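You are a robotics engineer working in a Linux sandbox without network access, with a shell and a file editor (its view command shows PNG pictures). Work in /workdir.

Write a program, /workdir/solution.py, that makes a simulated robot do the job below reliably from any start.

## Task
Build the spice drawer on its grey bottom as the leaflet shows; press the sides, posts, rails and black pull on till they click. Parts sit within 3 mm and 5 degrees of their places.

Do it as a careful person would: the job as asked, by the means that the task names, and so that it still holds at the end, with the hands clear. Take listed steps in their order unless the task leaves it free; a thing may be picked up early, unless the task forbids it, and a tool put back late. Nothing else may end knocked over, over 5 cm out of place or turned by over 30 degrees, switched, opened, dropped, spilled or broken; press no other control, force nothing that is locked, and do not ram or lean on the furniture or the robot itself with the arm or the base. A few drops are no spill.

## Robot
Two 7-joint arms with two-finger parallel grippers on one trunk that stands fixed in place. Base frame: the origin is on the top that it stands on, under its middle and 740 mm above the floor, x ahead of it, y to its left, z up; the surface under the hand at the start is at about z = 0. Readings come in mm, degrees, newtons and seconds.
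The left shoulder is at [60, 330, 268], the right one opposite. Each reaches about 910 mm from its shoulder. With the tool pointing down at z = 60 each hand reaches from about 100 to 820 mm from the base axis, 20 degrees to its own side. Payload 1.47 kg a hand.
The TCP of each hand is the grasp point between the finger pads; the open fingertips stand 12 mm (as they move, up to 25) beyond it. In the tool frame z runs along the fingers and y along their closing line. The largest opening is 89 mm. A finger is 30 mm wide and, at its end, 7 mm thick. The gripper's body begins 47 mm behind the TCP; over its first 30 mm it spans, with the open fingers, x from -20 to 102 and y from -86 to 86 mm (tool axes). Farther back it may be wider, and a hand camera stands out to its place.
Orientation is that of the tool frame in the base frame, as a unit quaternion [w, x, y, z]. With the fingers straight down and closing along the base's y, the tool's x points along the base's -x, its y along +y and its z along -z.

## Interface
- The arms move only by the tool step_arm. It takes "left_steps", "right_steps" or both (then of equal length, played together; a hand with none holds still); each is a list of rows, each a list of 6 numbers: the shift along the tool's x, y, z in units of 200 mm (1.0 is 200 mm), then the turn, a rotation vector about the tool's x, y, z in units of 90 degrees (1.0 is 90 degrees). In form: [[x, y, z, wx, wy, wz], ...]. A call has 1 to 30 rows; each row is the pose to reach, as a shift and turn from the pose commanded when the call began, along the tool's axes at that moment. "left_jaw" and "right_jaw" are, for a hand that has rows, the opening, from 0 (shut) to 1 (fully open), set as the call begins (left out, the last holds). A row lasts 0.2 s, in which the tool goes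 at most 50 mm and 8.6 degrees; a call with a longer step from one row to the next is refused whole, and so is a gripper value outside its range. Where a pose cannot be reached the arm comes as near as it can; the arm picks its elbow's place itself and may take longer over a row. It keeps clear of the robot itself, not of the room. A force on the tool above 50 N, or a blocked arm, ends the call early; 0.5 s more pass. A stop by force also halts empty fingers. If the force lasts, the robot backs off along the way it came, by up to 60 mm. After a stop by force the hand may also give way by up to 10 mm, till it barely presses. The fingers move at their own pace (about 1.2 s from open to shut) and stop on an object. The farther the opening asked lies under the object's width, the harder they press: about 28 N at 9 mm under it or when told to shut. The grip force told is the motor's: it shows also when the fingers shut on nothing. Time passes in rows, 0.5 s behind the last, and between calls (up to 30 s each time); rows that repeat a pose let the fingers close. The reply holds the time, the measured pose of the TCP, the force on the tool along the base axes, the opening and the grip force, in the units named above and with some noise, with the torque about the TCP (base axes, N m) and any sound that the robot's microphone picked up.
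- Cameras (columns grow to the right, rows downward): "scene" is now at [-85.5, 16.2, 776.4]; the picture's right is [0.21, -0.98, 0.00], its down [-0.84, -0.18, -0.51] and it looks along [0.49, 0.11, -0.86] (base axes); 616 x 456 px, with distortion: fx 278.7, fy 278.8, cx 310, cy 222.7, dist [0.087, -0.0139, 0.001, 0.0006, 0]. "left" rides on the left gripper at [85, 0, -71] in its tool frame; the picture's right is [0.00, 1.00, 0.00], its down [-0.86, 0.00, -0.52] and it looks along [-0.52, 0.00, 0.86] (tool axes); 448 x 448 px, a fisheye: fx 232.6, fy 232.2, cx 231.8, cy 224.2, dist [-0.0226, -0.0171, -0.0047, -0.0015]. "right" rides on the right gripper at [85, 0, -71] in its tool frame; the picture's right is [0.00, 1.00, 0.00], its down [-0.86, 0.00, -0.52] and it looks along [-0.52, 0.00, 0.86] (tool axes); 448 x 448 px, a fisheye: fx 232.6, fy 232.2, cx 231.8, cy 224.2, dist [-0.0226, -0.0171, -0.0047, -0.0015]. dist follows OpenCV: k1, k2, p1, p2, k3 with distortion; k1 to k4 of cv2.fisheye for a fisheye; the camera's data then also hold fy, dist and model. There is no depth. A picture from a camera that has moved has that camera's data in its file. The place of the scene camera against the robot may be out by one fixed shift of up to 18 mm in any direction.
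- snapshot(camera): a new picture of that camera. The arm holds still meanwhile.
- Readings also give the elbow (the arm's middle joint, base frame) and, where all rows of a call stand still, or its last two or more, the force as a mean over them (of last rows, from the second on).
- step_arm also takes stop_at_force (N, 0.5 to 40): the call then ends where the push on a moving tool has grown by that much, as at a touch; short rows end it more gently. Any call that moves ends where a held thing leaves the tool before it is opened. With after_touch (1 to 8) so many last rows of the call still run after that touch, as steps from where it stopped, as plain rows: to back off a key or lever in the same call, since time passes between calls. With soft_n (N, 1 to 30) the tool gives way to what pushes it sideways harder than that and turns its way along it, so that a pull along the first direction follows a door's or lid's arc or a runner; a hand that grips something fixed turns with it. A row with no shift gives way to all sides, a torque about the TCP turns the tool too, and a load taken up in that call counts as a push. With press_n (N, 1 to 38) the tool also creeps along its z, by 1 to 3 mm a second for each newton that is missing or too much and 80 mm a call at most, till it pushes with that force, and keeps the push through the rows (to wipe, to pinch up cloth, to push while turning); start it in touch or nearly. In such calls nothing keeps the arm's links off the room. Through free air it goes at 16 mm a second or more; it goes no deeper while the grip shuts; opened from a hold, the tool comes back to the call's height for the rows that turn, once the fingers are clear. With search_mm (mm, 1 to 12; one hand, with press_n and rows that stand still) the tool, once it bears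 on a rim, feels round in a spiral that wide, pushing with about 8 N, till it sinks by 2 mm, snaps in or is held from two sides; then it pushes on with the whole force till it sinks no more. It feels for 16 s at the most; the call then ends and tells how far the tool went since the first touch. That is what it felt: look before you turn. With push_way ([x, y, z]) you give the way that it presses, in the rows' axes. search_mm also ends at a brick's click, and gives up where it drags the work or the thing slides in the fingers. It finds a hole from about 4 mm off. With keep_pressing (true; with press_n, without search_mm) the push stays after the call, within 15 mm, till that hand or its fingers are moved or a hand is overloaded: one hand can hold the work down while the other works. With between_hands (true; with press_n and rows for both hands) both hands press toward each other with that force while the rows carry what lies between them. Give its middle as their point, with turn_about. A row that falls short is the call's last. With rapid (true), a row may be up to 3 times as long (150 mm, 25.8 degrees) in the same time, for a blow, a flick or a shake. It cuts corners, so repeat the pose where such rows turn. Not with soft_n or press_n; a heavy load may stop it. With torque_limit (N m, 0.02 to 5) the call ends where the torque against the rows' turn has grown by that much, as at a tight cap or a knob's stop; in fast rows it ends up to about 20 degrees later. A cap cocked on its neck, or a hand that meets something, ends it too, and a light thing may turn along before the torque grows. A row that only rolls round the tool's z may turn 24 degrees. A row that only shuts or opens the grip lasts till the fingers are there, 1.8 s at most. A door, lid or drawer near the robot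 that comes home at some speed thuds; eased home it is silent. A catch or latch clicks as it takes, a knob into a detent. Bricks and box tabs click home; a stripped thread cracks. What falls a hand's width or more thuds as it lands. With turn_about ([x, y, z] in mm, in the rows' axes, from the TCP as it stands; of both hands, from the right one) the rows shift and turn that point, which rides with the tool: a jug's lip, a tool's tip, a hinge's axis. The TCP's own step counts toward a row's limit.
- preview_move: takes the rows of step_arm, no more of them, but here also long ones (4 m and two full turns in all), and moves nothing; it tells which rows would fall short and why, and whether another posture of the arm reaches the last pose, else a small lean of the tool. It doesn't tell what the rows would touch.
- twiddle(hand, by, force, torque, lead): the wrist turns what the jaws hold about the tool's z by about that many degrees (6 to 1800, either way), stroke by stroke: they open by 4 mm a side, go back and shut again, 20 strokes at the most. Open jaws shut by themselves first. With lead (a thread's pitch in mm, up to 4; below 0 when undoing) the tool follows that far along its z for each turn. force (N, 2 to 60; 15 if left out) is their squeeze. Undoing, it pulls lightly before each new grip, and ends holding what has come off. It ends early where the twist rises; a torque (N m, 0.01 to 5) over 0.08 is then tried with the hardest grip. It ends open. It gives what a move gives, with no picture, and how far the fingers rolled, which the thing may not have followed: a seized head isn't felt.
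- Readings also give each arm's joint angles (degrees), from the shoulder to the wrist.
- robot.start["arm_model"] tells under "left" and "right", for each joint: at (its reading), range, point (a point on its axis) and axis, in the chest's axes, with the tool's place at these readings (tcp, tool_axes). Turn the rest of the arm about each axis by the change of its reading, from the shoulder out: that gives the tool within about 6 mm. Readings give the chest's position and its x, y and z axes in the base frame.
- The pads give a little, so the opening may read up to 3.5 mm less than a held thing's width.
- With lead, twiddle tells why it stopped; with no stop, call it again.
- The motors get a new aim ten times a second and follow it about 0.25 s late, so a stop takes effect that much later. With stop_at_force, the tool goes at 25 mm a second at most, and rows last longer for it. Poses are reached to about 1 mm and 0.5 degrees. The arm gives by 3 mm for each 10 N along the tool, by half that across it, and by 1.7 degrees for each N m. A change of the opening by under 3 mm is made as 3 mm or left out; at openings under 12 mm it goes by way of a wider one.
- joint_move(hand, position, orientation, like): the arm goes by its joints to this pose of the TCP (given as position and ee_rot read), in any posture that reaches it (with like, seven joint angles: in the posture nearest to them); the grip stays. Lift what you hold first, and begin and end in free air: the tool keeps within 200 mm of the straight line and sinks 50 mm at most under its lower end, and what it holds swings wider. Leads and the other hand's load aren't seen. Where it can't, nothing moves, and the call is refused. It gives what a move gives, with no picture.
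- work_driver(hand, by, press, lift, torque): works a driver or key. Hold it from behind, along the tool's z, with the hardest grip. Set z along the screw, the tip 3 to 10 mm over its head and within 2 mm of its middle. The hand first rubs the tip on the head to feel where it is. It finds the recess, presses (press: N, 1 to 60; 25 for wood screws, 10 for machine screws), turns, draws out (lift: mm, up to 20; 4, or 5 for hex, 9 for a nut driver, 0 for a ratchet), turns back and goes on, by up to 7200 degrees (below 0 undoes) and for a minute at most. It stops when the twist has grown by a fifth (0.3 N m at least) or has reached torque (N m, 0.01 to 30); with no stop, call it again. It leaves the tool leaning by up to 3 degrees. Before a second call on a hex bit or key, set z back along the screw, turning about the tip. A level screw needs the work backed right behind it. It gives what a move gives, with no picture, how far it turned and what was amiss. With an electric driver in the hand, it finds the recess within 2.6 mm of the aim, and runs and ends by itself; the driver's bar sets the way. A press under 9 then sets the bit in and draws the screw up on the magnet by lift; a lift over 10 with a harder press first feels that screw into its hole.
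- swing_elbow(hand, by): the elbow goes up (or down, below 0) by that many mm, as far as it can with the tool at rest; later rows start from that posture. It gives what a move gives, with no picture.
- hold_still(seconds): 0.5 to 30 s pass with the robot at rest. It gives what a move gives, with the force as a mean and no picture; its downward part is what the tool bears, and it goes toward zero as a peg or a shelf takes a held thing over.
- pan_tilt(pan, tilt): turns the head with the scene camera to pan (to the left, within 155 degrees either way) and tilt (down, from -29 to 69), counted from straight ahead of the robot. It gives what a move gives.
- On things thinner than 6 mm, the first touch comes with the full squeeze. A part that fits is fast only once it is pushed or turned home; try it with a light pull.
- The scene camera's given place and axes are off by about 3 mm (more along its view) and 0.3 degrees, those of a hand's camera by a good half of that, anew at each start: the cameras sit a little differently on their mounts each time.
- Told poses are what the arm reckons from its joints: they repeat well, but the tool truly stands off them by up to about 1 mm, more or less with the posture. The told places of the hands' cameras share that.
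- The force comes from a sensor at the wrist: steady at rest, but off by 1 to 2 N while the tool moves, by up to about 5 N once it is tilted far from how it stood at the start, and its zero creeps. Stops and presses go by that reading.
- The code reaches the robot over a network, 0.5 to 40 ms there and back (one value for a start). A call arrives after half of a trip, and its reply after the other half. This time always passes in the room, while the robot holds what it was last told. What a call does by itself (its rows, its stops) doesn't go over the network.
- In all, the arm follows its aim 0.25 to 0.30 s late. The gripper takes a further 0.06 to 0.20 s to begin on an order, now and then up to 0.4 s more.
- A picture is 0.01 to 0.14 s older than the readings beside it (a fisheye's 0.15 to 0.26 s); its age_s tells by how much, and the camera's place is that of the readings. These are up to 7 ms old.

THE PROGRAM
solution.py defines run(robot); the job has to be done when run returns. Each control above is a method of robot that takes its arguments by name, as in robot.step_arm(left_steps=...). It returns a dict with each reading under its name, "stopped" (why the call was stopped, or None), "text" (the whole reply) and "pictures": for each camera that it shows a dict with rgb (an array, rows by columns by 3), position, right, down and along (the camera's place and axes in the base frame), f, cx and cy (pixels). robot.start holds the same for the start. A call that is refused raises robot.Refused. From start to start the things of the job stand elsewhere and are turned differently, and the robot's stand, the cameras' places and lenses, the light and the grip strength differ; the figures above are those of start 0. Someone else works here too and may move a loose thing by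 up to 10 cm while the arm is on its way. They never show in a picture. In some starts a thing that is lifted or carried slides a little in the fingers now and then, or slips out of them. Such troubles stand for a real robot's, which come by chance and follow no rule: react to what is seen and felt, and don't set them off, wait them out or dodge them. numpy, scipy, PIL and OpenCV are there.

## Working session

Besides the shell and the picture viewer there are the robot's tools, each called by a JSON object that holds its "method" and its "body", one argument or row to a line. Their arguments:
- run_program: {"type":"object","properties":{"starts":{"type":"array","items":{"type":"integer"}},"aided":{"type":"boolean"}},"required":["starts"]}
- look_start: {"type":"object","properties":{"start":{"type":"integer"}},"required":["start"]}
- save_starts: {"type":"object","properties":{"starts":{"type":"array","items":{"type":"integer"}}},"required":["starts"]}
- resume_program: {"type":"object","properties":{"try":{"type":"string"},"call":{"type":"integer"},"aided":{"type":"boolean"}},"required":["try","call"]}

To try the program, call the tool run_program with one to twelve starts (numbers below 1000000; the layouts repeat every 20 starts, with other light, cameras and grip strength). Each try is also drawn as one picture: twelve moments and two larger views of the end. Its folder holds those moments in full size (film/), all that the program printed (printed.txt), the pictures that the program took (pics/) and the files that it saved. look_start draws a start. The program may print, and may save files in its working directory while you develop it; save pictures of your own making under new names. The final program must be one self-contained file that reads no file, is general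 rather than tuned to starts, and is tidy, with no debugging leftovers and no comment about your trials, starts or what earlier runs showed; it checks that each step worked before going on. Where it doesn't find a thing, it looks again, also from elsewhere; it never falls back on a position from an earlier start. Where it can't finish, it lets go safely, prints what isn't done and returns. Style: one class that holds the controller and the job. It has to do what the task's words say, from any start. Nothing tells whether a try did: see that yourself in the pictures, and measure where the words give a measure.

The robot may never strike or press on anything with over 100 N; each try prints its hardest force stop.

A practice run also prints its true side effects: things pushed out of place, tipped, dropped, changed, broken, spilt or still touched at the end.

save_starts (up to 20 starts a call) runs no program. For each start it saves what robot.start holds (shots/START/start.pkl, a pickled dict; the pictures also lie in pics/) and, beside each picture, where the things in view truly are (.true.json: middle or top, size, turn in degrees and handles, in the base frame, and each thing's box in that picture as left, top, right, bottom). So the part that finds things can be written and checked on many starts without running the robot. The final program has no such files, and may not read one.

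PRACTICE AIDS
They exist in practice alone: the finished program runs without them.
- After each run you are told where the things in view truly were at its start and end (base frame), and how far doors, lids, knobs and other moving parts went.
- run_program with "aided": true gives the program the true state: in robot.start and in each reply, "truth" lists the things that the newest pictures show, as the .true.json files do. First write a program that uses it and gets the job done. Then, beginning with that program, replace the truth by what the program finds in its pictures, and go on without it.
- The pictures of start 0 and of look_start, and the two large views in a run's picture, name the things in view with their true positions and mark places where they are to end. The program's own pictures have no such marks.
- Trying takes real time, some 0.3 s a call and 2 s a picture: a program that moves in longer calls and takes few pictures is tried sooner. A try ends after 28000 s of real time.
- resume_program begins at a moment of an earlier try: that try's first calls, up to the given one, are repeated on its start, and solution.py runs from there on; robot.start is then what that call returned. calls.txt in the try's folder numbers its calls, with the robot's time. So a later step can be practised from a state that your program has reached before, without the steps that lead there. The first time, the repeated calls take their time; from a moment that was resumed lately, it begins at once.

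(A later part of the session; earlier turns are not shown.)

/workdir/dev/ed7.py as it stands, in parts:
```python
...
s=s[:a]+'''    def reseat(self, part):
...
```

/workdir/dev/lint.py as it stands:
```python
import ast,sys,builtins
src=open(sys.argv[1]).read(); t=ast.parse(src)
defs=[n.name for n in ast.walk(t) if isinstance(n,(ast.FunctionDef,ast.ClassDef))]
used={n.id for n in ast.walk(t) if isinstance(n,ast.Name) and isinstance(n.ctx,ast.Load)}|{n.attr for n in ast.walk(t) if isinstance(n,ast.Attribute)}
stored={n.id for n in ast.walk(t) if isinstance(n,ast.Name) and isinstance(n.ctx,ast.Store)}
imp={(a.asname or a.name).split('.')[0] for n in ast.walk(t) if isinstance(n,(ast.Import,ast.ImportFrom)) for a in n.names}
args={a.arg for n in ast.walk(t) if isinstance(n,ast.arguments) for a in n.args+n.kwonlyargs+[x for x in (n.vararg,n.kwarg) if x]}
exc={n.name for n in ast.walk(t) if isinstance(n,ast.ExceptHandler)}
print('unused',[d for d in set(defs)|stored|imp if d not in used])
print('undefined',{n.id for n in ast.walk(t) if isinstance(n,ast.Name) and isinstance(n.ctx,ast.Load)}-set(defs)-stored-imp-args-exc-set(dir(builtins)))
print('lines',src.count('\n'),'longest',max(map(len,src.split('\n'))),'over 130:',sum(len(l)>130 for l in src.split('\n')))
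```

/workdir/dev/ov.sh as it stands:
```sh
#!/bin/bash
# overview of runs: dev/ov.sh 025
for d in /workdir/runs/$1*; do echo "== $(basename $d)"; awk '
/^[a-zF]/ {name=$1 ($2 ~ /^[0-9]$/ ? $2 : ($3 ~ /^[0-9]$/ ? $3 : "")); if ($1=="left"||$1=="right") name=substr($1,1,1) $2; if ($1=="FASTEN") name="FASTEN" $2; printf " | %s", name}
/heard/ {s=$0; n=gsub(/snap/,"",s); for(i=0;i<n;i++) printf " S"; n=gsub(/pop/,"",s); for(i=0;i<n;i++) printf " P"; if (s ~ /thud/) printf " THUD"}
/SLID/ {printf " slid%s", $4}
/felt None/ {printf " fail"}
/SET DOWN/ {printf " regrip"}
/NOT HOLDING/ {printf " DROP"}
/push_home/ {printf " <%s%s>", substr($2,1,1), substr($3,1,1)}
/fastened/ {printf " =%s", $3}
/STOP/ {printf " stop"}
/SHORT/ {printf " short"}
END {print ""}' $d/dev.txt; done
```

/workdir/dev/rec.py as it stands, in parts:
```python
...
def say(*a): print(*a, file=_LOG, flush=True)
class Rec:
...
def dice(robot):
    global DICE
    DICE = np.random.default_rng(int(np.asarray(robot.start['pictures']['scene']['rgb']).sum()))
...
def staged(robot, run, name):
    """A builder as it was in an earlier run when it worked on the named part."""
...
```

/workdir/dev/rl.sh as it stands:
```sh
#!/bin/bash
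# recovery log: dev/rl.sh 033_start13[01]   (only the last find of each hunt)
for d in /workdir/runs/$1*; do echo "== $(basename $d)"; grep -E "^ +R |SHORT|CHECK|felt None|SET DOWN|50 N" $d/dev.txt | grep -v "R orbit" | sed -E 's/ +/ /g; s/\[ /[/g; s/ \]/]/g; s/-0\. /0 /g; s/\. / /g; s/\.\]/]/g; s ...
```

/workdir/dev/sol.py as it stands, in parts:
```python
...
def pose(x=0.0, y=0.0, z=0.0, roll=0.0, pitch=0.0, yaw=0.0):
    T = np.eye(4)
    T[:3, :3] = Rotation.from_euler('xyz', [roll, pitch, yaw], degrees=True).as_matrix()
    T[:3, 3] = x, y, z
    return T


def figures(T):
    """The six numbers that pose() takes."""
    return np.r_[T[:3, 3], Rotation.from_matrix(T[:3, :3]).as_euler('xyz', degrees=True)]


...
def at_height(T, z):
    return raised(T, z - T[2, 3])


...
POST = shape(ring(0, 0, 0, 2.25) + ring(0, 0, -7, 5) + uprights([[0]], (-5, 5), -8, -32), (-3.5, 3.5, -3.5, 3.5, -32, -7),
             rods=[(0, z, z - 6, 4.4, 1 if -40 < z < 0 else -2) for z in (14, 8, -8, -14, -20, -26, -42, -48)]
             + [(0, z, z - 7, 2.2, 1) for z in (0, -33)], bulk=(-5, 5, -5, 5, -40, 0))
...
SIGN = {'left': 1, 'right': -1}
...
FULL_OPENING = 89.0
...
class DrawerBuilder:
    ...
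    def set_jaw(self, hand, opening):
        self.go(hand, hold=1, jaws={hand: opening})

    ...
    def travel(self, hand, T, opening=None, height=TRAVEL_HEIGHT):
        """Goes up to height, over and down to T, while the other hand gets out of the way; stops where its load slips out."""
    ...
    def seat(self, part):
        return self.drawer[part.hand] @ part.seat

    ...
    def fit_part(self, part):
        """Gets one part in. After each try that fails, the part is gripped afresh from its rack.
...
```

```bash
cd /workdir; cat > dev/x13.py <<'E'

class Dropper(Dev):
    todo = []
    def present(s, part, height):
        if part.name in s.todo:
            s.todo.remove(part.name); u = DICE.uniform; hand = part.hand
            T = at_height(s.seat(part) @ pose(u(-8, 8), SIGN[hand] * u(18, 45)) @ part.grip, height - u(0, 35)) @ pose(roll=u(-4, 4), pitch=u(-4, 4))
            s.travel(hand, T, height=height); s.set_jaw(hand, FULL_OPENING); say('  R DROPPED', part.name, '#%d' % s.robot.n, figures(inv(s.drawer[hand]) @ T)[:3].round())
            return None
        return super().present(part, height)
E
cat > dev/x14.py <<'E'

def run(robot):
    global DICE
    DICE = np.random.default_rng(SEED)
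    b, p = staged(robot, RUN, 'post 1'); b.__class__ = Dropper
    posts = [p for p in b.parts if p.shape is POST]; b.todo = [p.name for p in posts]
    try:
        for p in posts: b.fit_part(p)
    except RuntimeError as e: say('FAILED', e); print('FAILED', e)
E
(cat dev/sol.py dev/rec.py dev/x13.py dev/x14.py; echo "RUN, SEED = '048_start221', 1") > solution.py
```

```text
(no output)
```

{"method": "resume_program", "body": {
  "try": "048_start221",
  "call": 385,
  "aided": true
}}

```text
start 221: the program ran to its end; ended at 1613 s after 656 calls; force stops 0; side effects: none; picture: runs/049_start221/film.png
truly, at the start (base frame, mm): drawer back middle [355.0, -232.0, 43.0], turned 0.0 degrees; oak drawer front middle [355.0, 549.0, 71.0], turned 180.0 degrees; oak divider middle [355.0, 352.0, 38.0], turned 0.0 degrees; oak divider middle [355.0, 392.0, 38.0], turned 0.0 degrees; oak divider middle [355.0, 432.0, 38.0], turned 0.0 degrees; walnut divider middle [355.0, -112.0, 38.0], turned 0.0 degrees; walnut divider middle [355.0, -152.0, 38.0], turned 0.0 degrees; walnut divider middle [355.0, -192.0, 38.0], turned 0.0 degrees; left drawer side middle [355.0, 310.0, 50.0], turned -90.0 degrees; right drawer side middle [355.0, -70.0, 50.0], turned -90.0 degrees; rail post middle [445.0, 485.0, 39.0], turned -90.0 degrees; rail post middle [490.0, 485.0, 39.0], turned -90.0 degrees; rail post middle [405.0, -285.0, 39.0], turned -90.0 degrees; rail post middle [460.0, -285.0, 39.0], turned -90.0 degrees; gallery rail middle [305.0, 483.0, 34.0], turned -90.0 degrees; gallery rail middle [305.0, -332.0, 34.0], turned -90.0 degrees
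truly, at the end (base frame, mm): drawer back middle [491.0, 120.0, 59.0], turned -90.0 degrees; oak drawer front middle [242.0, 121.0, 74.0], turned -90.0 degrees; oak divider middle [373.0, 62.0, 54.0], turned 0.0 degrees; oak divider middle [373.0, 120.0, 54.0], turned 0.0 degrees; oak divider middle [373.0, 179.0, 54.0], turned 0.0 degrees; walnut divider middle [429.0, 121.0, 54.0], turned -90.0 degrees; walnut divider middle [372.0, 120.0, 54.0], turned -90.0 degrees; walnut divider middle [316.0, 121.0, 54.0], turned -90.0 degrees; left drawer side middle [373.0, 244.0, 54.0], turned -90.0 degrees; right drawer side middle [373.0, -4.0, 54.0], turned -90.0 degrees; rail post middle [288.0, 244.0, 99.0], turned -75.0 degrees; rail post middle [458.0, 244.0, 99.0], turned 164.0 degrees; rail post middle [288.0, -4.0, 99.0], turned 15.0 degrees; rail post middle [458.0, -4.0, 99.0], turned 105.0 degrees; gallery rail middle [305.0, 483.0, 34.0], turned -90.0 degrees; gallery rail middle [305.0, -332.0, 34.0], turned -90.0 degrees
```

```bash
cd /workdir; bash dev/ov.sh 049; bash dev/rl.sh 049
```

```text
== 049_start221
 | post1 THUD DROP stop regrip stop | FASTEN2 =2 S | post2 THUD DROP stop THUD stop stop stop regrip stop | FASTEN3 =3 S | post3 THUD DROP stop regrip stop | FASTEN4 =4 S P S | post4 THUD DROP stop regrip stop | FASTEN5 =5 S
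== 049_start221
 DROPPED post 1 #10 [-84 -168 157]
 retrieve post 1 #10
 found [-28 -145 -10 -88 -1 -39] 0.52 e[-0.4 -0.2 0.8] tilt 90 (3) | grasp #31 c17.3 w 37 open 59 depth 5 lean 2 tilt 2 mid | snatch True 9.5 short -0.0 | lay_down #35
 found [-6 -260 -8 82 2 -180] 0.51 e[-1.5 0.1 2.6] tilt 90 (3) | grasp #63 c4.2 w 10 open 29 depth 9 lean 0 tilt 2  | snatch True 9.5 short 0.4 | hang True #75 9.5 | SET DOWN #77 | retrieved False 162 s
 DROPPED post 2 #136 [84 -164 148]
 retrieve post 2 #136
 found [100 -168 -10 -117 -2 -10] 0.57 e[-0.7 -0.3 1.4] tilt 90 (3) | grasp #157 c14.8 w 40 open 60 depth 7 lean 0 tilt 2 mid | snatch True 40.1 short 0.2 | lay_down #161
 found [2 -259 -9 122 2 -91] 0.42 e[-0.5 -0.4 1.8] tilt 90 (6) | grasp #209 c4.8 w 10 open 29 depth 8 lean 0 tilt 2  | snatch False 28.9 short 0.3
 found [28 -311 -9 68 1 -61] 0.41 e[0.6 -1.2 2] tilt 90 (6) | grasp #255 c4.4 w 10 open 31 depth 8 lean 0 tilt 3  | snatch True 9.5 short 0.1 | hang False #260 23.5
 found [7 -146 -11 -95 -5 14] 0.57 e[-0.8 -0.1 -0.3] tilt 90 (3) | grasp #281 c19.4 w 41 open 61 depth 3 lean 0 tilt 5 mid | snatch True 32.0 short -0.1 | lay_down #285
 found [-15 -256 -10 121 7 111] 0.37 e[-0.7 1.4 0.9] tilt 90 (6) | grasp #333 c4.6 w 10 open 31 depth 8 lean 1 tilt 0  | snatch True 9.5 short 0.2 | hang True #345 9.5 | SET DOWN #347 | retrieved False 510 s
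 DROPPED post 3 #410 [-81 157 150]
 retrieve post 3 #410
 found [-54 168 -11 75 4 157] 0.66 e[-1.3 0.1 -0.2] tilt 90 (3) | grasp #431 c21.0 w 41 open 59 depth 3 lean 0 tilt 4 mid | snatch True 9.5 short -0.1 | lay_down #435
 found [0 261 -10 68 1 180] 0.57 e[-1 -0.4 0.8] tilt 90 (3) | grasp #463 c5.3 w 10 open 30 depth 7 lean 0 tilt 1  | snatch True 9.5 short 0.4 | hang True #475 9.5 | SET DOWN #477 | retrieved False 159 s
 DROPPED post 4 #540 [84 146 148]
 retrieve post 4 #540
 found [99 166 -10 28 -5 -117] 0.56 e[-1 0.7 0.7] tilt 90 (3) | grasp #561 c18.4 w 27 open 48 depth 5 lean 0 tilt 5 mid | snatch True 9.5 short 0.0 | lay_down #565
 found [-7 259 -10 -122 -4 0] 0.58 e[-1.2 -0.5 1.3] tilt 90 (3) | grasp #593 c5.1 w 10 open 31 depth 7 lean 0 tilt 4  | snatch True 9.5 short 0.4 | hang True #605 9.9 | SET DOWN #607 | retrieved False 160 s
```

```bash
cd /workdir; ls runs | tail -3; python dev/lint.py dev/sol.py; diff dev/sol_v12.py dev/sol.py; cp dev/sol.py dev/sol_v13.py; grep -n "STOP\|heard" runs/049_start221/dev.txt | cut -c1-150 | sed -n 1,30p
```

```text
048_start220
048_start221
049_start221
unused ['_', '__init__']
undefined set()
lines 1513 longest 130 over 130: 0
165a166,168
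> # The leaflet's stand, which leans back behind the kit.
> STAND_POSE, STAND = pose(172, -20, -31, pitch=30), np.array([[(0, 150), (-195, 195), (0, 300)]])
> 
374c377
<     heights = np.float32(200 - cast(ground + 200 * up, -up, solids))
---
>     heights = np.float32(200 - cast(ground + 200 * up, -up, solids + [(drawer @ STAND_POSE, STAND)]))
562,563c565,566
< def random_grasp(part, place, relief, missed, endwise):
<     """The best of many random grasps across a part that lies at that place; a post can also be taken endwise.
---
> def random_grasp(part, place, relief, missed, twist):
>     """The best of many random grasps across a part that lies at that place, or at a twist to a post.
566a570
>     At a twist the pads take it by its ends, or turn it square as they shut.
569c573
<     core, half, rod = form.core, form.half, form is POST
---
>     core, half, rod, endwise = form.core, form.half, form is POST, twist != 0
574c578
<         core, half = core @ pose(yaw=90 * endwise), half[[1, 0, 2]] if endwise else half
---
>         core, half = core @ pose(yaw=twist), np.abs(pose(yaw=twist)[:3, :3]) @ half
599c603,604
<     cost += np.abs(offset) * (0.05 + form.half.prod() / 4e5) + (5 + 3 * endwise) * ~handy + flip * (not rod)
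---
>     cost += np.abs(offset) * (0.05 + form.half.prod() / 4e5) + 5 * ~handy + flip * (not rod)
>     cost += 3 * endwise + 2 * abs(math.sin(math.radians(2 * twist)))
607,608c612,616
< def plan_grasp(part, place, relief, missed=(), rounds=15):
<     grasps = [random_grasp(part, place, relief, missed, part.shape is POST and n % 3 == 2) for n in range(rounds)]
---
> def plan_grasp(part, place, relief, missed=(), rounds=20):
>     """The best grasp. A post is also tried endwise, and with the pads square to the kit, where they fit between walls."""
>     yaw = figures(place @ part.shape.core)[5]
>     twists = (0, 90, yaw + 90, 0, 0) if part.shape is POST else [0]
>     grasps = [random_grasp(part, place, relief, missed, twist) for twist in np.resize(twists, rounds)]
925c933,936
<         """Carries the part over its seat at that height and looks; returns the seat, or None if the part has slipped out."""
---
>         """Carries the part to its seat at that height and looks; returns the seat, or None if the part has slipped out.
> 
>         A post is kept outside the walls meanwhile, as the fingers could not get it out of a compartment.
>         """
927c938
<         aside = 20 if min(part.seat[:2, 3]) < -100 else -20
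---
>         aside = 30 * SIGN[hand] if part.shape is POST else 20 if min(part.seat[:2, 3]) < -100 else -20
1251,1252c1262,1263
<             most = 1.2 if part.shape is POST else 4 + 25 * slant
<             return self.gripping(hand) and -7 < self.reply[f'{hand}_width'] - grasp.width < most
---
>             least, most = (-grasp.width, 1.2) if part.shape is POST else (-7, 4 + 25 * slant)
>             return self.gripping(hand) and least < self.reply[f'{hand}_width'] - grasp.width < most
1361,1362c1372,1373
<     def lay_down(self, hand):
<         """Lowers what the hand holds onto the racks that both hands reach and lets go."""
---
>     def lay_down(self, hand, own_side=False):
>         """Lowers what the hand holds onto the racks that both hands reach, or those on its own side, and lets go."""
1364c1375
<         T = drawer @ pose(0, -math.copysign(260, drawer[1, 3]), 290) @ DOWN
---
>         T = drawer @ pose(0, math.copysign(260, SIGN[hand] if own_side else -drawer[1, 3]), 290) @ DOWN
1409c1420
<                 self.lay_down(holder)
---
>                 self.lay_down(holder, own_side=form is POST and holder == hand)
4:      heard thud 432.1
16:      STOP stopped in row 29 (right hand): the force on the tool changed by as much as was asked; the commanded pose now lies on the row's line, as
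31:      STOP stopped in row 2 (left hand): the force on the tool changed by as much as was asked; the commanded pose now lies on the row's line, as f
45:      heard snap 623.1
51:      heard thud 643.1
63:      STOP stopped in row 29 (right hand): the force on the tool changed by as much as was asked; the commanded pose now lies on the row's line, as
88:      heard thud 930.0
89:      STOP stopped in row 15 (right hand): the held thing left the tool; the commanded pose is now the measured one
99:      STOP stopped in row 28 (right hand): the force on the tool changed by as much as was asked; the commanded pose now lies on the row's line, as
111:      STOP stopped in row 13 (right hand): the force on the tool changed by as much as was asked; the commanded pose now lies on the row's line, a
120:      STOP stopped in row 2 (left hand): the force on the tool changed by as much as was asked; the commanded pose now lies on the row's line, as 
138:      heard snap 1188.5
143:      heard thud 1206.3
155:      STOP stopped in row 29 (left hand): the force on the tool changed by as much as was asked; the commanded pose now lies on the row's line, as
169:      STOP stopped in row 2 (right hand): the force on the tool changed by as much as was asked; the commanded pose now lies on the row's line, as
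180:      heard snap 1392.2
182:      heard pop 1392.9
189:      heard snap 1401.4
194:      heard thud 1418.4
206:      STOP stopped in row 29 (left hand): the force on the tool changed by as much as was asked; the commanded pose now lies on the row's line, as
221:      STOP stopped in row 2 (right hand): the force on the tool changed by as much as was asked; the commanded pose now lies on the row's line, as
235:      heard snap 1608.3
```

```bash
cd /workdir; for s in 93 96 97; do echo "== $s"; awk '/^front/{p=1} /SET DOWN/{if(p)exit} p' runs/046_start$s/dev.txt | grep -v "fit \|TRUE\|mount" | cut -c1-150 | tail -22; done
```

```text
== 93
     #151 g56 aim -2.2  0.0  1.6  6.0 -1.1 | is -2.7  0.1  0.9  5.8 -1.9 | F -0.4 -0.0 -0.1 -0.5  0.4
     #152 g56 aim -2.3  0.0  1.6  6.0 -2.2 | is -2.7 -0.0  0.8  5.7 -1.6 | F -0.4  0.0 -0.0 -0.5  0.3
     #153 g56 aim -2.4  0.0  1.6  6.0 -3.3 | is -3.2  0.1  0.9  6.4 -3.4 | F -0.4  0.1  0.0 -0.5  0.4
     #154 g56 aim -2.5  0.0  1.6  6.0 -4.4 | is -2.3  0.4  1.2  5.5 -4.3 | F -0.2 -0.1 -0.0 -0.3  0.1
     #155 g56 aim -2.6  0.0  1.6  6.0 -5.5 | is -2.8  0.4  1.2  6.1 -5.7 | F  0.2  0.2  0.1 -0.0 -0.4
      heard pop 176.7
     #156 g56 aim  0.1  0.8  1.6 -1.1 -5.5 | is -1.2  1.4  2.2 -1.3 -6.6 | F -0.4  0.2 -0.0 -0.2 -0.0
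     #157 g56 aim  0.0  0.8  1.6 -3.3 -5.5 | is -0.6  1.4  2.3 -2.4 -6.1 | F -0.2  0.3  0.1  0.4 -0.1
     #158 g56 aim -0.0  0.8  1.6 -5.5 -5.5 | is -1.3  2.2  1.7 -3.2 -5.1 | F  0.3  1.0  0.2  2.9 -0.1
     #159 g56 aim  0.5  1.6  1.6 -1.1 -5.5 | is -0.2  1.8  1.9 -0.2 -5.9 | F -0.2  0.2  0.1  1.7  0.1
     #160 g56 aim  0.9  2.4  1.6 -1.1 -5.5 | is -0.4  1.9  2.1  0.1 -6.0 | F -0.0  0.3  0.1  1.4 -0.2
     #161 g56 aim  1.3  1.2  1.6 -1.1 -5.5 | is  0.2  2.0  2.1 -0.2 -5.8 | F -2.2  0.2  0.1  0.3  0.4
     #162 g56 aim  0.8  1.2  1.6 -2.2 -5.5 | is  0.3  1.9  2.0 -0.2 -5.8 | F -0.6  0.3 -0.0  1.2  0.1
     #163 g56 aim  1.1  0.2  1.6 -1.1 -5.5 | is -0.0  0.3  2.1 -0.9 -5.8 | F -1.8  0.2 -0.2 -0.0  0.1
     #164 g56 aim  0.6  0.2  1.6 -2.2 -5.5 | is -0.1 -0.1  2.1 -1.3 -5.8 | F -0.8 -0.3 -0.0  1.0 -0.4
     #165 g56 aim  0.9 -0.6  1.6 -1.1 -5.5 | is -0.5 -0.3  1.9 -0.3 -6.6 | F -2.6 -0.0 -0.0  0.4  0.1
     #166 g56 aim  0.2 -0.6  1.6 -2.2 -5.5 | is -0.5  0.1  2.3 -1.6 -5.9 | F -2.1 -0.2 -0.2  0.0 -0.9
     #167 g56 aim -0.3 -0.6  1.6 -3.3 -5.5 | is -0.8  0.2  2.4 -3.0 -5.7 | F  0.0  0.1 -0.0  0.2 -0.3
     #168 g56 aim -0.3 -0.6  1.6 -4.4 -5.5 | is -0.9  0.1  2.3 -3.3 -6.0 | F -0.3  0.1  0.1  0.2  0.3
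     #169 g56 aim -0.4 -0.6  1.6 -5.5 -5.5 | is -0.7  0.1  2.3 -4.9 -6.2 | F -0.8 -0.1 -0.2  0.3 -0.4
      STOP stopped in row 9 (left hand): the force on the tool changed by as much as was asked; the commanded pose now lies on the row's line, as far 
   felt None grip [ -0.71  -0.   -10.68  -0.    -1.12   0.  ]
== 96
     #146 g56 aim -2.8  0.1  0.8  6.0 -4.4 | is -2.9  0.4  1.5  5.6 -4.4 | F -0.7 -0.1 -0.1 -1.0  0.2
     #147 g56 aim -2.9  0.1  0.8  6.0 -5.5 | is -2.1  0.7  1.8  5.1 -4.9 | F -0.7 -0.1 -0.2 -0.7  0.4
     #148 g56 aim  0.1  0.4  0.8 -1.1 -5.5 | is -0.8 -0.1  1.0  2.1 -5.3 | F -0.3 -0.3  0.1  2.4  0.6
      heard pop 166.9
     #149 g56 aim  0.5  1.2  0.8 -1.1 -5.5 | is -0.0  0.3  0.3 -0.2 -5.4 | F  0.1 -1.8  0.1  1.0  0.1
     #150 g56 aim  0.5  0.3  0.8 -2.2 -5.5 | is -0.2  0.3  1.3 -0.2 -6.0 | F  0.8 -0.8  0.1  2.7  0.0
      heard snap 168.4
     #151 g56 aim  1.1  2.0  0.8 -1.1 -5.5 | is  0.4  0.3  0.6  0.0 -6.2 | F -1.3 -1.4  0.2  1.0  0.1
     #152 g56 aim  0.8  1.3  0.8 -2.2 -5.5 | is  0.3  0.5  0.8 -0.2 -6.4 | F  1.0 -1.9 -0.2  2.8  0.4
     #153 g56 aim  1.5  0.8  0.8 -1.1 -5.5 | is  0.3  0.5  0.9  0.0 -6.5 | F -2.6 -0.7 -0.3 -0.0  0.8
     #154 g56 aim  0.9  0.5  0.7 -2.2 -5.5 | is  0.7  0.4  0.7 -0.9 -5.7 | F  0.1 -0.3 -0.1  3.1  0.6
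     #155 g56 aim  1.4 -0.2  0.7 -1.1 -5.5 | is  0.3  0.3  0.7  0.2 -6.4 | F -2.6 -0.9 -0.6  0.6 -0.1
     #156 g56 aim  0.7 -0.6  0.5 -2.2 -5.5 | is  0.5 -0.1  0.2 -0.3 -6.2 | F  0.8  0.5  0.2  3.2  0.6
     #157 g56 aim  1.3 -1.0  0.5 -1.1 -5.5 | is  0.4 -0.1  0.2  0.0 -6.4 | F -0.1 -0.1 -0.2  1.5 -0.4
     #158 g56 aim  1.8 -1.8  0.5 -1.1 -5.5 | is  0.4 -0.8  0.2  0.1 -6.3 | F -3.0  0.6 -0.6 -0.2  0.4
      heard pop 174.2
     #159 g56 aim  1.0 -1.5  0.3 -2.2 -5.5 | is  0.2 -0.4  0.6 -1.9 -6.6 | F -1.5  0.0 -0.4 -0.1 -0.3
     #160 g56 aim  0.6 -1.5  0.2 -3.3 -5.5 | is  0.1 -0.3  0.8 -2.3 -6.7 | F -1.9  0.0 -0.5 -0.6  0.0
     #161 g56 aim  0.2 -1.5  0.1 -4.4 -5.5 | is -0.0 -0.5  0.5 -4.2 -5.5 | F -1.3 -0.1  0.0 -0.5  0.4
     #162 g56 aim -0.2 -1.5  0.1 -5.5 -5.5 | is -0.2 -0.4  0.6 -5.0 -5.6 | F -1.0  0.0 -0.2 -0.4  0.6
      STOP stopped in row 8 (left hand): the force on the tool changed by as much as was asked; the commanded pose now lies on the row's line, as far 
   felt None grip [ -0.03   0.   -10.26  -0.    -0.8    0.  ]
== 97
     #134 g56 aim -1.3  0.1  0.8  6.0 -1.1 | is -1.4  0.9  0.6  5.8 -0.5 | F -0.4  0.1 -0.1 -0.1  1.3
      heard pop 157.6
     #135 g56 aim -1.4  0.1  1.6  6.0 -1.1 | is -1.7 -0.2  1.6  5.9 -1.9 | F  0.0  0.5 -0.0  0.1 -0.2
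      heard snap 158.4
     #136 g56 aim -1.4  0.3  1.6  6.0 -2.2 | is -1.8 -0.2  1.6  5.5 -2.3 | F -0.2  0.3  0.0 -0.1  0.2
     #137 g56 aim -1.5  0.3  1.6  6.0 -3.3 | is -2.1 -0.2  1.6  6.1 -3.8 | F  0.1  0.3 -0.1 -0.0 -0.2
     #138 g56 aim -1.4  0.3  1.6  6.0 -4.4 | is -1.9 -0.4  1.4  5.8 -4.1 | F  0.0  0.2  0.0 -0.2 -0.0
     #139 g56 aim -1.4  0.3  1.6  6.0 -5.5 | is -1.5  0.0  1.5  6.2 -5.6 | F -0.6  0.2  0.1 -0.2  0.2
      heard pop 161.5
     #140 g56 aim  0.1  0.9  1.6 -1.1 -5.5 | is  0.4  0.4  1.9 -1.9 -5.9 | F -0.4  0.2  0.0 -0.0  0.3
     #141 g56 aim -0.0  0.9  1.6 -3.3 -5.5 | is -0.9  0.1  1.2 -2.2 -5.6 | F -0.6  0.4  0.1  1.4  0.0
     #142 g56 aim  0.3  1.7  1.6 -1.1 -5.5 | is -0.8  0.2  1.3  0.1 -6.7 | F -0.7  0.0 -0.0  1.6 -0.0
     #143 g56 aim  0.6  2.5  1.6 -1.1 -5.5 | is  0.2  1.8  1.3 -0.7 -6.3 | F  0.2 -0.5 -0.0  1.6 -0.2
     #144 g56 aim  1.1  1.3  1.6 -1.1 -5.5 | is  0.1  0.8  1.2 -0.2 -6.0 | F  0.1  0.9 -0.1  2.2 -0.5
     #145 g56 aim  1.5  0.3  1.6 -1.1 -5.5 | is  0.8  0.4  1.6 -0.6 -6.1 | F -1.1  0.3 -0.2  0.3  0.0
      heard pop 166.2
     #146 g56 aim  1.3  0.4  1.6 -2.2 -5.5 | is  1.0  0.5  1.7 -2.4 -5.5 | F -0.1  0.1  0.1  0.1 -0.1
     #147 g56 aim  1.2  0.4  1.6 -3.3 -5.5 | is  1.0  0.5  1.7 -2.8 -5.9 | F  0.2  0.0  0.1  0.3 -0.0
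     #148 g56 aim  1.3  0.4  1.6 -4.4 -5.5 | is  0.8  1.1  1.6 -4.0 -5.7 | F -0.6  0.1 -0.0  0.1 -0.4
     #149 g56 aim  1.1  0.4  1.6 -5.5 -5.5 | is  0.5  0.7  1.1 -5.6 -5.2 | F  0.1  0.4  0.3  0.2 -0.3
      STOP stopped in row 8 (left hand): the force on the tool changed by as much as was asked; the commanded pose now lies on the row's line, as far 
   felt None grip [  0.15  -0.   -10.06  -0.    -0.73   0.  ]
```

```bash
cd /workdir; cat > dev/x15.py <<'E'

def run(robot):
    dice(robot); b = Dropper(Rec(robot))
    b.todo = ['post %d' % DICE.integers(1, 3), 'post %d' % DICE.integers(3, 5)]; say('plan', b.todo)
    b.run()
E
cat dev/sol.py dev/rec.py dev/x13.py dev/x15.py > solution.py; df -h /workdir | tail -1
```

```text
/dev/vda        252G   14G   68G  17% /
```

{"method": "run_program", "body": {
  "starts": [222,223,224,225,229,231,232,233],
  "aided": true
}}

```text
start 222: the program ran to its end; ended at 2361 s after 1366 calls; force stops 2, the hardest at 54 N; side effects: none; picture: runs/050_start222/film.png
truly, at the start (base frame, mm): drawer back middle [305.0, -182.0, 43.0], turned 0.0 degrees; oak drawer front middle [305.0, 599.0, 71.0], turned 180.0 degrees; oak divider middle [305.0, 402.0, 38.0], turned 0.0 degrees; oak divider middle [305.0, 442.0, 38.0], turned 0.0 degrees; oak divider middle [305.0, 482.0, 38.0], turned 0.0 degrees; walnut divider middle [305.0, -62.0, 38.0], turned 0.0 degrees; walnut divider middle [305.0, -102.0, 38.0], turned 0.0 degrees; walnut divider middle [305.0, -142.0, 38.0], turned 0.0 degrees; left drawer side middle [305.0, 360.0, 50.0], turned -90.0 degrees; right drawer side middle [305.0, -20.0, 50.0], turned -90.0 degrees; rail post middle [395.0, 535.0, 39.0], turned -90.0 degrees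; rail post middle [440.0, 535.0, 39.0], turned -90.0 degrees; rail post middle [355.0, -235.0, 39.0], turned -90.0 degrees; rail post middle [410.0, -235.0, 39.0], turned -90.0 degrees; gallery rail middle [255.0, 533.0, 34.0], turned -90.0 degrees; gallery rail middle [255.0, -282.0, 34.0], turned -90.0 degrees
truly, at the end (base frame, mm): drawer back middle [441.0, 170.0, 65.0], turned -90.0 degrees; oak drawer front middle [192.0, 170.0, 74.0], turned -90.0 degrees; oak divider middle [323.0, 111.0, 57.0], turned 0.0 degrees; oak divider middle [303.0, 429.0, 50.0], turned 0.0 degrees; oak divider middle [322.0, 228.0, 56.0], turned 0.0 degrees; walnut divider middle [359.0, 429.0, 55.0], turned -90.0 degrees; walnut divider middle [303.0, 429.0, 55.0], turned -90.0 degrees; walnut divider middle [247.0, 429.0, 55.0], turned -91.0 degrees; left drawer side middle [323.0, 294.0, 58.0], turned -90.0 degrees; right drawer side middle [323.0, 46.0, 57.0], turned -90.0 degrees; rail post middle [230.0, 311.0, 23.0], turned -80.0 degrees; rail post middle [440.0, 535.0, 39.0], turned -90.0 degrees; rail post middle [237.0, 46.0, 100.0], turned -105.0 degrees; rail post middle [407.0, 46.0, 104.0], turned -90.0 degrees; gallery rail middle [255.0, 533.0, 34.0], turned -90.0 degrees; gallery rail middle [255.0, -282.0, 34.0], turned -90.0 degrees
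The drawer is not finished: the post 3 cannot be picked up. Parts that are not in: post 3, post 4, left rail, right rail, pull.

start 223: the program ran to its end; ended at 1657 s after 1247 calls; force stops 0; side effects: none; picture: runs/050_start223/film.png
truly, at the start (base frame, mm): drawer back middle [355.0, -232.0, 43.0], turned 0.0 degrees; oak drawer front middle [355.0, 549.0, 71.0], turned 180.0 degrees; oak divider middle [355.0, 352.0, 38.0], turned 0.0 degrees; oak divider middle [355.0, 392.0, 38.0], turned 0.0 degrees; oak divider middle [355.0, 432.0, 38.0], turned 0.0 degrees; walnut divider middle [355.0, -112.0, 38.0], turned 0.0 degrees; walnut divider middle [355.0, -152.0, 38.0], turned 0.0 degrees; walnut divider middle [355.0, -192.0, 38.0], turned 0.0 degrees; left drawer side middle [355.0, 310.0, 50.0], turned -90.0 degrees; right drawer side middle [355.0, -70.0, 50.0], turned -90.0 degrees; rail post middle [445.0, 485.0, 39.0], turned -90.0 degrees; rail post middle [490.0, 485.0, 39.0], turned -90.0 degrees; rail post middle [405.0, -285.0, 39.0], turned -90.0 degrees; rail post middle [460.0, -285.0, 39.0], turned -90.0 degrees; gallery rail middle [305.0, 483.0, 34.0], turned -90.0 degrees; gallery rail middle [305.0, -332.0, 34.0], turned -90.0 degrees
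truly, at the end (base frame, mm): drawer back middle [491.0, 120.0, 59.0], turned -90.0 degrees; oak drawer front middle [242.0, 121.0, 74.0], turned -90.0 degrees; oak divider middle [373.0, 62.0, 54.0], turned 0.0 degrees; oak divider middle [373.0, 120.0, 54.0], turned 0.0 degrees; oak divider middle [373.0, 179.0, 54.0], turned 0.0 degrees; walnut divider middle [429.0, 120.0, 54.0], turned -90.0 degrees; walnut divider middle [373.0, 120.0, 54.0], turned -90.0 degrees; walnut divider middle [316.0, 120.0, 54.0], turned -90.0 degrees; left drawer side middle [374.0, 244.0, 54.0], turned -90.0 degrees; right drawer side middle [373.0, -4.0, 54.0], turned -90.0 degrees; rail post middle [459.0, 244.0, 99.0], turned 14.0 degrees; rail post middle [288.0, -4.0, 99.0], turned 132.0 degrees; rail post middle [458.0, -4.0, 99.0], turned -89.0 degrees; gallery rail middle [374.0, 244.0, 118.0], turned -90.0 degrees; gallery rail middle [373.0, -4.0, 118.0], turned -90.0 degrees; edge pull middle [226.0, 121.0, 119.0], turned -90.0 degrees
The drawer is built.

start 224: the program ran to its end; ended at 1237 s after 974 calls; force stops 1, the hardest at 50 N; side effects: none; picture: runs/050_start224/film.png
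truly, at the start (base frame, mm): drawer back middle [355.0, -332.0, 43.0], turned 0.0 degrees; oak drawer front middle [355.0, 449.0, 71.0], turned -180.0 degrees; oak divider middle [355.0, 252.0, 38.0], turned 0.0 degrees; oak divider middle [355.0, 292.0, 38.0], turned 0.0 degrees; oak divider middle [355.0, 332.0, 38.0], turned 0.0 degrees; walnut divider middle [355.0, -212.0, 38.0], turned 0.0 degrees; walnut divider middle [355.0, -252.0, 38.0], turned 0.0 degrees; walnut divider middle [355.0, -292.0, 38.0], turned 0.0 degrees; left drawer side middle [355.0, 210.0, 50.0], turned -90.0 degrees; right drawer side middle [355.0, -170.0, 50.0], turned -90.0 degrees; rail post middle [445.0, 385.0, 39.0], turned -90.0 degrees; rail post middle [490.0, 385.0, 39.0], turned -90.0 degrees; rail post middle [405.0, -385.0, 39.0], turned -90.0 degrees; rail post middle [460.0, -385.0, 39.0], turned -90.0 degrees; gallery rail middle [305.0, 383.0, 34.0], turned -90.0 degrees; gallery rail middle [305.0, -432.0, 34.0], turned -90.0 degrees
truly, at the end (base frame, mm): drawer back middle [491.0, 20.0, 59.0], turned -90.0 degrees; oak drawer front middle [242.0, 21.0, 74.0], turned -90.0 degrees; oak divider middle [373.0, -38.0, 54.0], turned 0.0 degrees; oak divider middle [373.0, 20.0, 54.0], turned 0.0 degrees; oak divider middle [373.0, 79.0, 54.0], turned 0.0 degrees; walnut divider middle [429.0, 20.0, 54.0], turned -90.0 degrees; walnut divider middle [372.0, 20.0, 54.0], turned -90.0 degrees; walnut divider middle [316.0, 20.0, 54.0], turned -90.0 degrees; left drawer side middle [373.0, 144.0, 54.0], turned -90.0 degrees; right drawer side middle [373.0, -104.0, 54.0], turned -90.0 degrees; rail post middle [288.0, 144.0, 99.0], turned -91.0 degrees; rail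 post middle [458.0, 144.0, 99.0], turned 17.0 degrees; rail post middle [288.0, -104.0, 99.0], turned -90.0 degrees; rail post middle [458.0, -104.0, 99.0], turned -166.0 degrees; gallery rail middle [373.0, 144.0, 118.0], turned -90.0 degrees; gallery rail middle [373.0, -104.0, 118.0], turned -90.0 degrees
The drawer is built.

start 225: the program ran to its end; ended at 1001 s after 802 calls; force stops 0; side effects: none; picture: runs/050_start225/film.png
truly, at the start (base frame, mm): drawer back middle [355.0, -232.0, 43.0], turned 0.0 degrees; oak drawer front middle [355.0, 549.0, 71.0], turned 180.0 degrees; oak divider middle [355.0, 352.0, 38.0], turned 0.0 degrees; oak divider middle [355.0, 392.0, 38.0], turned 0.0 degrees; oak divider middle [355.0, 432.0, 38.0], turned 0.0 degrees; walnut divider middle [355.0, -112.0, 38.0], turned 0.0 degrees; walnut divider middle [355.0, -152.0, 38.0], turned 0.0 degrees; walnut divider middle [355.0, -192.0, 38.0], turned 0.0 degrees; left drawer side middle [355.0, 310.0, 50.0], turned -90.0 degrees; right drawer side middle [355.0, -70.0, 50.0], turned -90.0 degrees; rail post middle [445.0, 485.0, 39.0], turned -90.0 degrees; rail post middle [490.0, 485.0, 39.0], turned -90.0 degrees; rail post middle [405.0, -285.0, 39.0], turned -90.0 degrees; rail post middle [460.0, -285.0, 39.0], turned -90.0 degrees; gallery rail middle [305.0, 483.0, 34.0], turned -90.0 degrees; gallery rail middle [305.0, -332.0, 34.0], turned -90.0 degrees
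truly, at the end (base frame, mm): drawer back middle [491.0, 120.0, 59.0], turned -90.0 degrees; oak drawer front middle [242.0, 121.0, 74.0], turned -90.0 degrees; oak divider middle [373.0, 62.0, 54.0], turned 0.0 degrees; oak divider middle [373.0, 120.0, 54.0], turned 0.0 degrees; oak divider middle [373.0, 179.0, 54.0], turned 0.0 degrees; walnut divider middle [429.0, 120.0, 54.0], turned -90.0 degrees; walnut divider middle [373.0, 120.0, 54.0], turned -90.0 degrees; walnut divider middle [317.0, 121.0, 54.0], turned -90.0 degrees; left drawer side middle [373.0, 244.0, 54.0], turned -90.0 degrees; right drawer side middle [373.0, -4.0, 54.0], turned -90.0 degrees; rail post middle [458.0, 244.0, 99.0], turned -165.0 degrees; rail post middle [288.0, -4.0, 99.0], turned -91.0 degrees; rail post middle [458.0, -4.0, 99.0], turned 75.0 degrees; gallery rail middle [373.0, 244.0, 118.0], turned -90.0 degrees; gallery rail middle [373.0, -4.0, 118.0], turned -90.0 degrees; edge pull middle [226.0, 121.0, 119.0], turned -90.0 degrees
The drawer is built.

start 229: the program ran to its end; ended at 1186 s after 946 calls; force stops 0; side effects: none; picture: runs/050_start229/film.png
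truly, at the start (base frame, mm): drawer back middle [305.0, -182.0, 43.0], turned 0.0 degrees; oak drawer front middle [305.0, 599.0, 71.0], turned -180.0 degrees; oak divider middle [305.0, 402.0, 38.0], turned 0.0 degrees; oak divider middle [305.0, 442.0, 38.0], turned 0.0 degrees; oak divider middle [305.0, 482.0, 38.0], turned 0.0 degrees; walnut divider middle [305.0, -62.0, 38.0], turned 0.0 degrees; walnut divider middle [305.0, -102.0, 38.0], turned 0.0 degrees; walnut divider middle [305.0, -142.0, 38.0], turned 0.0 degrees; left drawer side middle [305.0, 360.0, 50.0], turned -90.0 degrees; right drawer side middle [305.0, -20.0, 50.0], turned -90.0 degrees; rail post middle [395.0, 535.0, 39.0], turned -90.0 degrees; rail post middle [440.0, 535.0, 39.0], turned -90.0 degrees; rail post middle [355.0, -235.0, 39.0], turned -90.0 degrees; rail post middle [410.0, -235.0, 39.0], turned -90.0 degrees; gallery rail middle [255.0, 533.0, 34.0], turned -90.0 degrees; gallery rail middle [255.0, -282.0, 34.0], turned -90.0 degrees
truly, at the end (base frame, mm): drawer back middle [442.0, 170.0, 59.0], turned -90.0 degrees; oak drawer front middle [192.0, 171.0, 74.0], turned -90.0 degrees; oak divider middle [323.0, 112.0, 54.0], turned 0.0 degrees; oak divider middle [323.0, 171.0, 54.0], turned 0.0 degrees; oak divider middle [323.0, 229.0, 54.0], turned 0.0 degrees; walnut divider middle [379.0, 170.0, 54.0], turned -90.0 degrees; walnut divider middle [323.0, 171.0, 54.0], turned -90.0 degrees; walnut divider middle [267.0, 171.0, 54.0], turned -90.0 degrees; left drawer side middle [323.0, 294.0, 54.0], turned -90.0 degrees; right drawer side middle [323.0, 46.0, 54.0], turned -90.0 degrees; rail post middle [408.0, 294.0, 99.0], turned 165.0 degrees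; rail post middle [238.0, 46.0, 99.0], turned 75.0 degrees; rail post middle [408.0, 46.0, 99.0], turned -90.0 degrees; gallery rail middle [323.0, 294.0, 118.0], turned -90.0 degrees; gallery rail middle [323.0, 46.0, 118.0], turned -90.0 degrees; edge pull middle [176.0, 171.0, 119.0], turned -90.0 degrees
The drawer is built.

start 231: the program ran to its end; ended at 5426 s after 2616 calls; force stops 2, the hardest at 59 N; side effects: none; picture: runs/050_start231/film.png
truly, at the start (base frame, mm): drawer back middle [355.0, -282.0, 43.0], turned 0.0 degrees; oak drawer front middle [355.0, 499.0, 71.0], turned 180.0 degrees; oak divider middle [355.0, 302.0, 38.0], turned 0.0 degrees; oak divider middle [355.0, 342.0, 38.0], turned 0.0 degrees; oak divider middle [355.0, 382.0, 38.0], turned 0.0 degrees; walnut divider middle [355.0, -162.0, 38.0], turned 0.0 degrees; walnut divider middle [355.0, -202.0, 38.0], turned 0.0 degrees; walnut divider middle [355.0, -242.0, 38.0], turned 0.0 degrees; left drawer side middle [355.0, 260.0, 50.0], turned -90.0 degrees; right drawer side middle [355.0, -120.0, 50.0], turned -90.0 degrees; rail post middle [445.0, 435.0, 39.0], turned -90.0 degrees; rail post middle [490.0, 435.0, 39.0], turned -90.0 degrees; rail post middle [405.0, -335.0, 39.0], turned -90.0 degrees; rail post middle [460.0, -335.0, 39.0], turned -90.0 degrees; gallery rail middle [305.0, 433.0, 34.0], turned -90.0 degrees; gallery rail middle [305.0, -382.0, 34.0], turned -90.0 degrees
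truly, at the end (base frame, mm): drawer back middle [491.0, 70.0, 59.0], turned -90.0 degrees; oak drawer front middle [242.0, 70.0, 74.0], turned -90.0 degrees; oak divider middle [373.0, 11.0, 54.0], turned 0.0 degrees; oak divider middle [373.0, 70.0, 54.0], turned 0.0 degrees; oak divider middle [373.0, 128.0, 54.0], turned 0.0 degrees; walnut divider middle [429.0, 70.0, 54.0], turned -90.0 degrees; walnut divider middle [373.0, 70.0, 54.0], turned -90.0 degrees; walnut divider middle [317.0, 70.0, 54.0], turned -90.0 degrees; left drawer side middle [373.0, 194.0, 54.0], turned -90.0 degrees; right drawer side middle [373.0, -54.0, 54.0], turned -90.0 degrees; rail post middle [287.0, 210.0, 34.0], turned -90.0 degrees; rail post middle [490.0, 435.0, 39.0], turned -90.0 degrees; rail post middle [288.0, -54.0, 99.0], turned -90.0 degrees; rail post middle [458.0, -54.0, 99.0], turned -166.0 degrees; gallery rail middle [305.0, 433.0, 34.0], turned -90.0 degrees; gallery rail middle [305.0, -382.0, 34.0], turned -90.0 degrees
The drawer is not finished: the left hand cannot get to its place. Parts that are not in: post 3, post 4, left rail, right rail, pull.

start 232: the program ran to its end; ended at 1001 s after 841 calls; force stops 0; side effects: none; picture: runs/050_start232/film.png
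truly, at the start (base frame, mm): drawer back middle [305.0, -132.0, 43.0], turned 0.0 degrees; oak drawer front middle [305.0, 649.0, 71.0], turned 180.0 degrees; oak divider middle [305.0, 452.0, 38.0], turned 0.0 degrees; oak divider middle [305.0, 492.0, 38.0], turned 0.0 degrees; oak divider middle [305.0, 532.0, 38.0], turned 0.0 degrees; walnut divider middle [305.0, -12.0, 38.0], turned 0.0 degrees; walnut divider middle [305.0, -52.0, 38.0], turned 0.0 degrees; walnut divider middle [305.0, -92.0, 38.0], turned 0.0 degrees; left drawer side middle [305.0, 410.0, 50.0], turned -90.0 degrees; right drawer side middle [305.0, 30.0, 50.0], turned -90.0 degrees; rail post middle [395.0, 585.0, 39.0], turned -90.0 degrees; rail post middle [440.0, 585.0, 39.0], turned -90.0 degrees; rail post middle [355.0, -185.0, 39.0], turned -90.0 degrees; rail post middle [410.0, -185.0, 39.0], turned -90.0 degrees; gallery rail middle [255.0, 583.0, 34.0], turned -90.0 degrees; gallery rail middle [255.0, -232.0, 34.0], turned -90.0 degrees
truly, at the end (base frame, mm): drawer back middle [441.0, 220.0, 59.0], turned -90.0 degrees; oak drawer front middle [192.0, 220.0, 74.0], turned -90.0 degrees; oak divider middle [323.0, 161.0, 54.0], turned 0.0 degrees; oak divider middle [323.0, 220.0, 54.0], turned 0.0 degrees; oak divider middle [323.0, 278.0, 54.0], turned 0.0 degrees; walnut divider middle [379.0, 220.0, 54.0], turned -90.0 degrees; walnut divider middle [324.0, 220.0, 54.0], turned -90.0 degrees; walnut divider middle [267.0, 220.0, 54.0], turned -90.0 degrees; left drawer side middle [323.0, 344.0, 54.0], turned -90.0 degrees; right drawer side middle [323.0, 96.0, 54.0], turned -90.0 degrees; rail post middle [408.0, 344.0, 99.0], turned 135.0 degrees; rail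 post middle [238.0, 96.0, 99.0], turned -90.0 degrees; rail post middle [408.0, 96.0, 99.0], turned 64.0 degrees; gallery rail middle [323.0, 344.0, 118.0], turned -90.0 degrees; gallery rail middle [323.0, 96.0, 118.0], turned -90.0 degrees; edge pull middle [176.0, 220.0, 119.0], turned -90.0 degrees
The drawer is built.

start 233: the program ran to its end; ended at 1290 s after 773 calls; force stops 5, the hardest at 53 N; side effects: none; picture: runs/050_start233/film.png
truly, at the start (base frame, mm): drawer back middle [305.0, -332.0, 43.0], turned 0.0 degrees; oak drawer front middle [305.0, 449.0, 71.0], turned 180.0 degrees; oak divider middle [305.0, 252.0, 38.0], turned 0.0 degrees; oak divider middle [305.0, 292.0, 38.0], turned 0.0 degrees; oak divider middle [305.0, 332.0, 38.0], turned 0.0 degrees; walnut divider middle [305.0, -212.0, 38.0], turned 0.0 degrees; walnut divider middle [305.0, -252.0, 38.0], turned 0.0 degrees; walnut divider middle [305.0, -292.0, 38.0], turned 0.0 degrees; left drawer side middle [305.0, 210.0, 50.0], turned -90.0 degrees; right drawer side middle [305.0, -170.0, 50.0], turned -90.0 degrees; rail post middle [395.0, 385.0, 39.0], turned -90.0 degrees; rail post middle [440.0, 385.0, 39.0], turned -90.0 degrees; rail post middle [355.0, -385.0, 39.0], turned -90.0 degrees; rail post middle [410.0, -385.0, 39.0], turned -90.0 degrees; gallery rail middle [255.0, 383.0, 34.0], turned -90.0 degrees; gallery rail middle [255.0, -432.0, 34.0], turned -90.0 degrees
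truly, at the end (base frame, mm): drawer back middle [441.0, 20.0, 59.0], turned -90.0 degrees; oak drawer front middle [192.0, 20.0, 74.0], turned -90.0 degrees; oak divider middle [323.0, -38.0, 54.0], turned 0.0 degrees; oak divider middle [323.0, 20.0, 54.0], turned 0.0 degrees; oak divider middle [323.0, 79.0, 54.0], turned 0.0 degrees; walnut divider middle [379.0, 20.0, 54.0], turned -90.0 degrees; walnut divider middle [323.0, 20.0, 54.0], turned -90.0 degrees; walnut divider middle [266.0, 19.0, 54.0], turned -90.0 degrees; left drawer side middle [323.0, 144.0, 54.0], turned -90.0 degrees; right drawer side middle [323.0, -104.0, 54.0], turned -90.0 degrees; rail post middle [395.0, 385.0, 39.0], turned -90.0 degrees; rail post middle [440.0, 385.0, 39.0], turned -90.0 degrees; rail post middle [232.0, -127.0, 35.0], turned -85.0 degrees; rail post middle [410.0, -385.0, 39.0], turned -90.0 degrees; gallery rail middle [255.0, 383.0, 34.0], turned -90.0 degrees; gallery rail middle [255.0, -432.0, 34.0], turned -90.0 degrees
The drawer is not finished: the right hand cannot get to its place. Parts that are not in: post 1, post 2, post 3, post 4, left rail, right rail, pull.
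```

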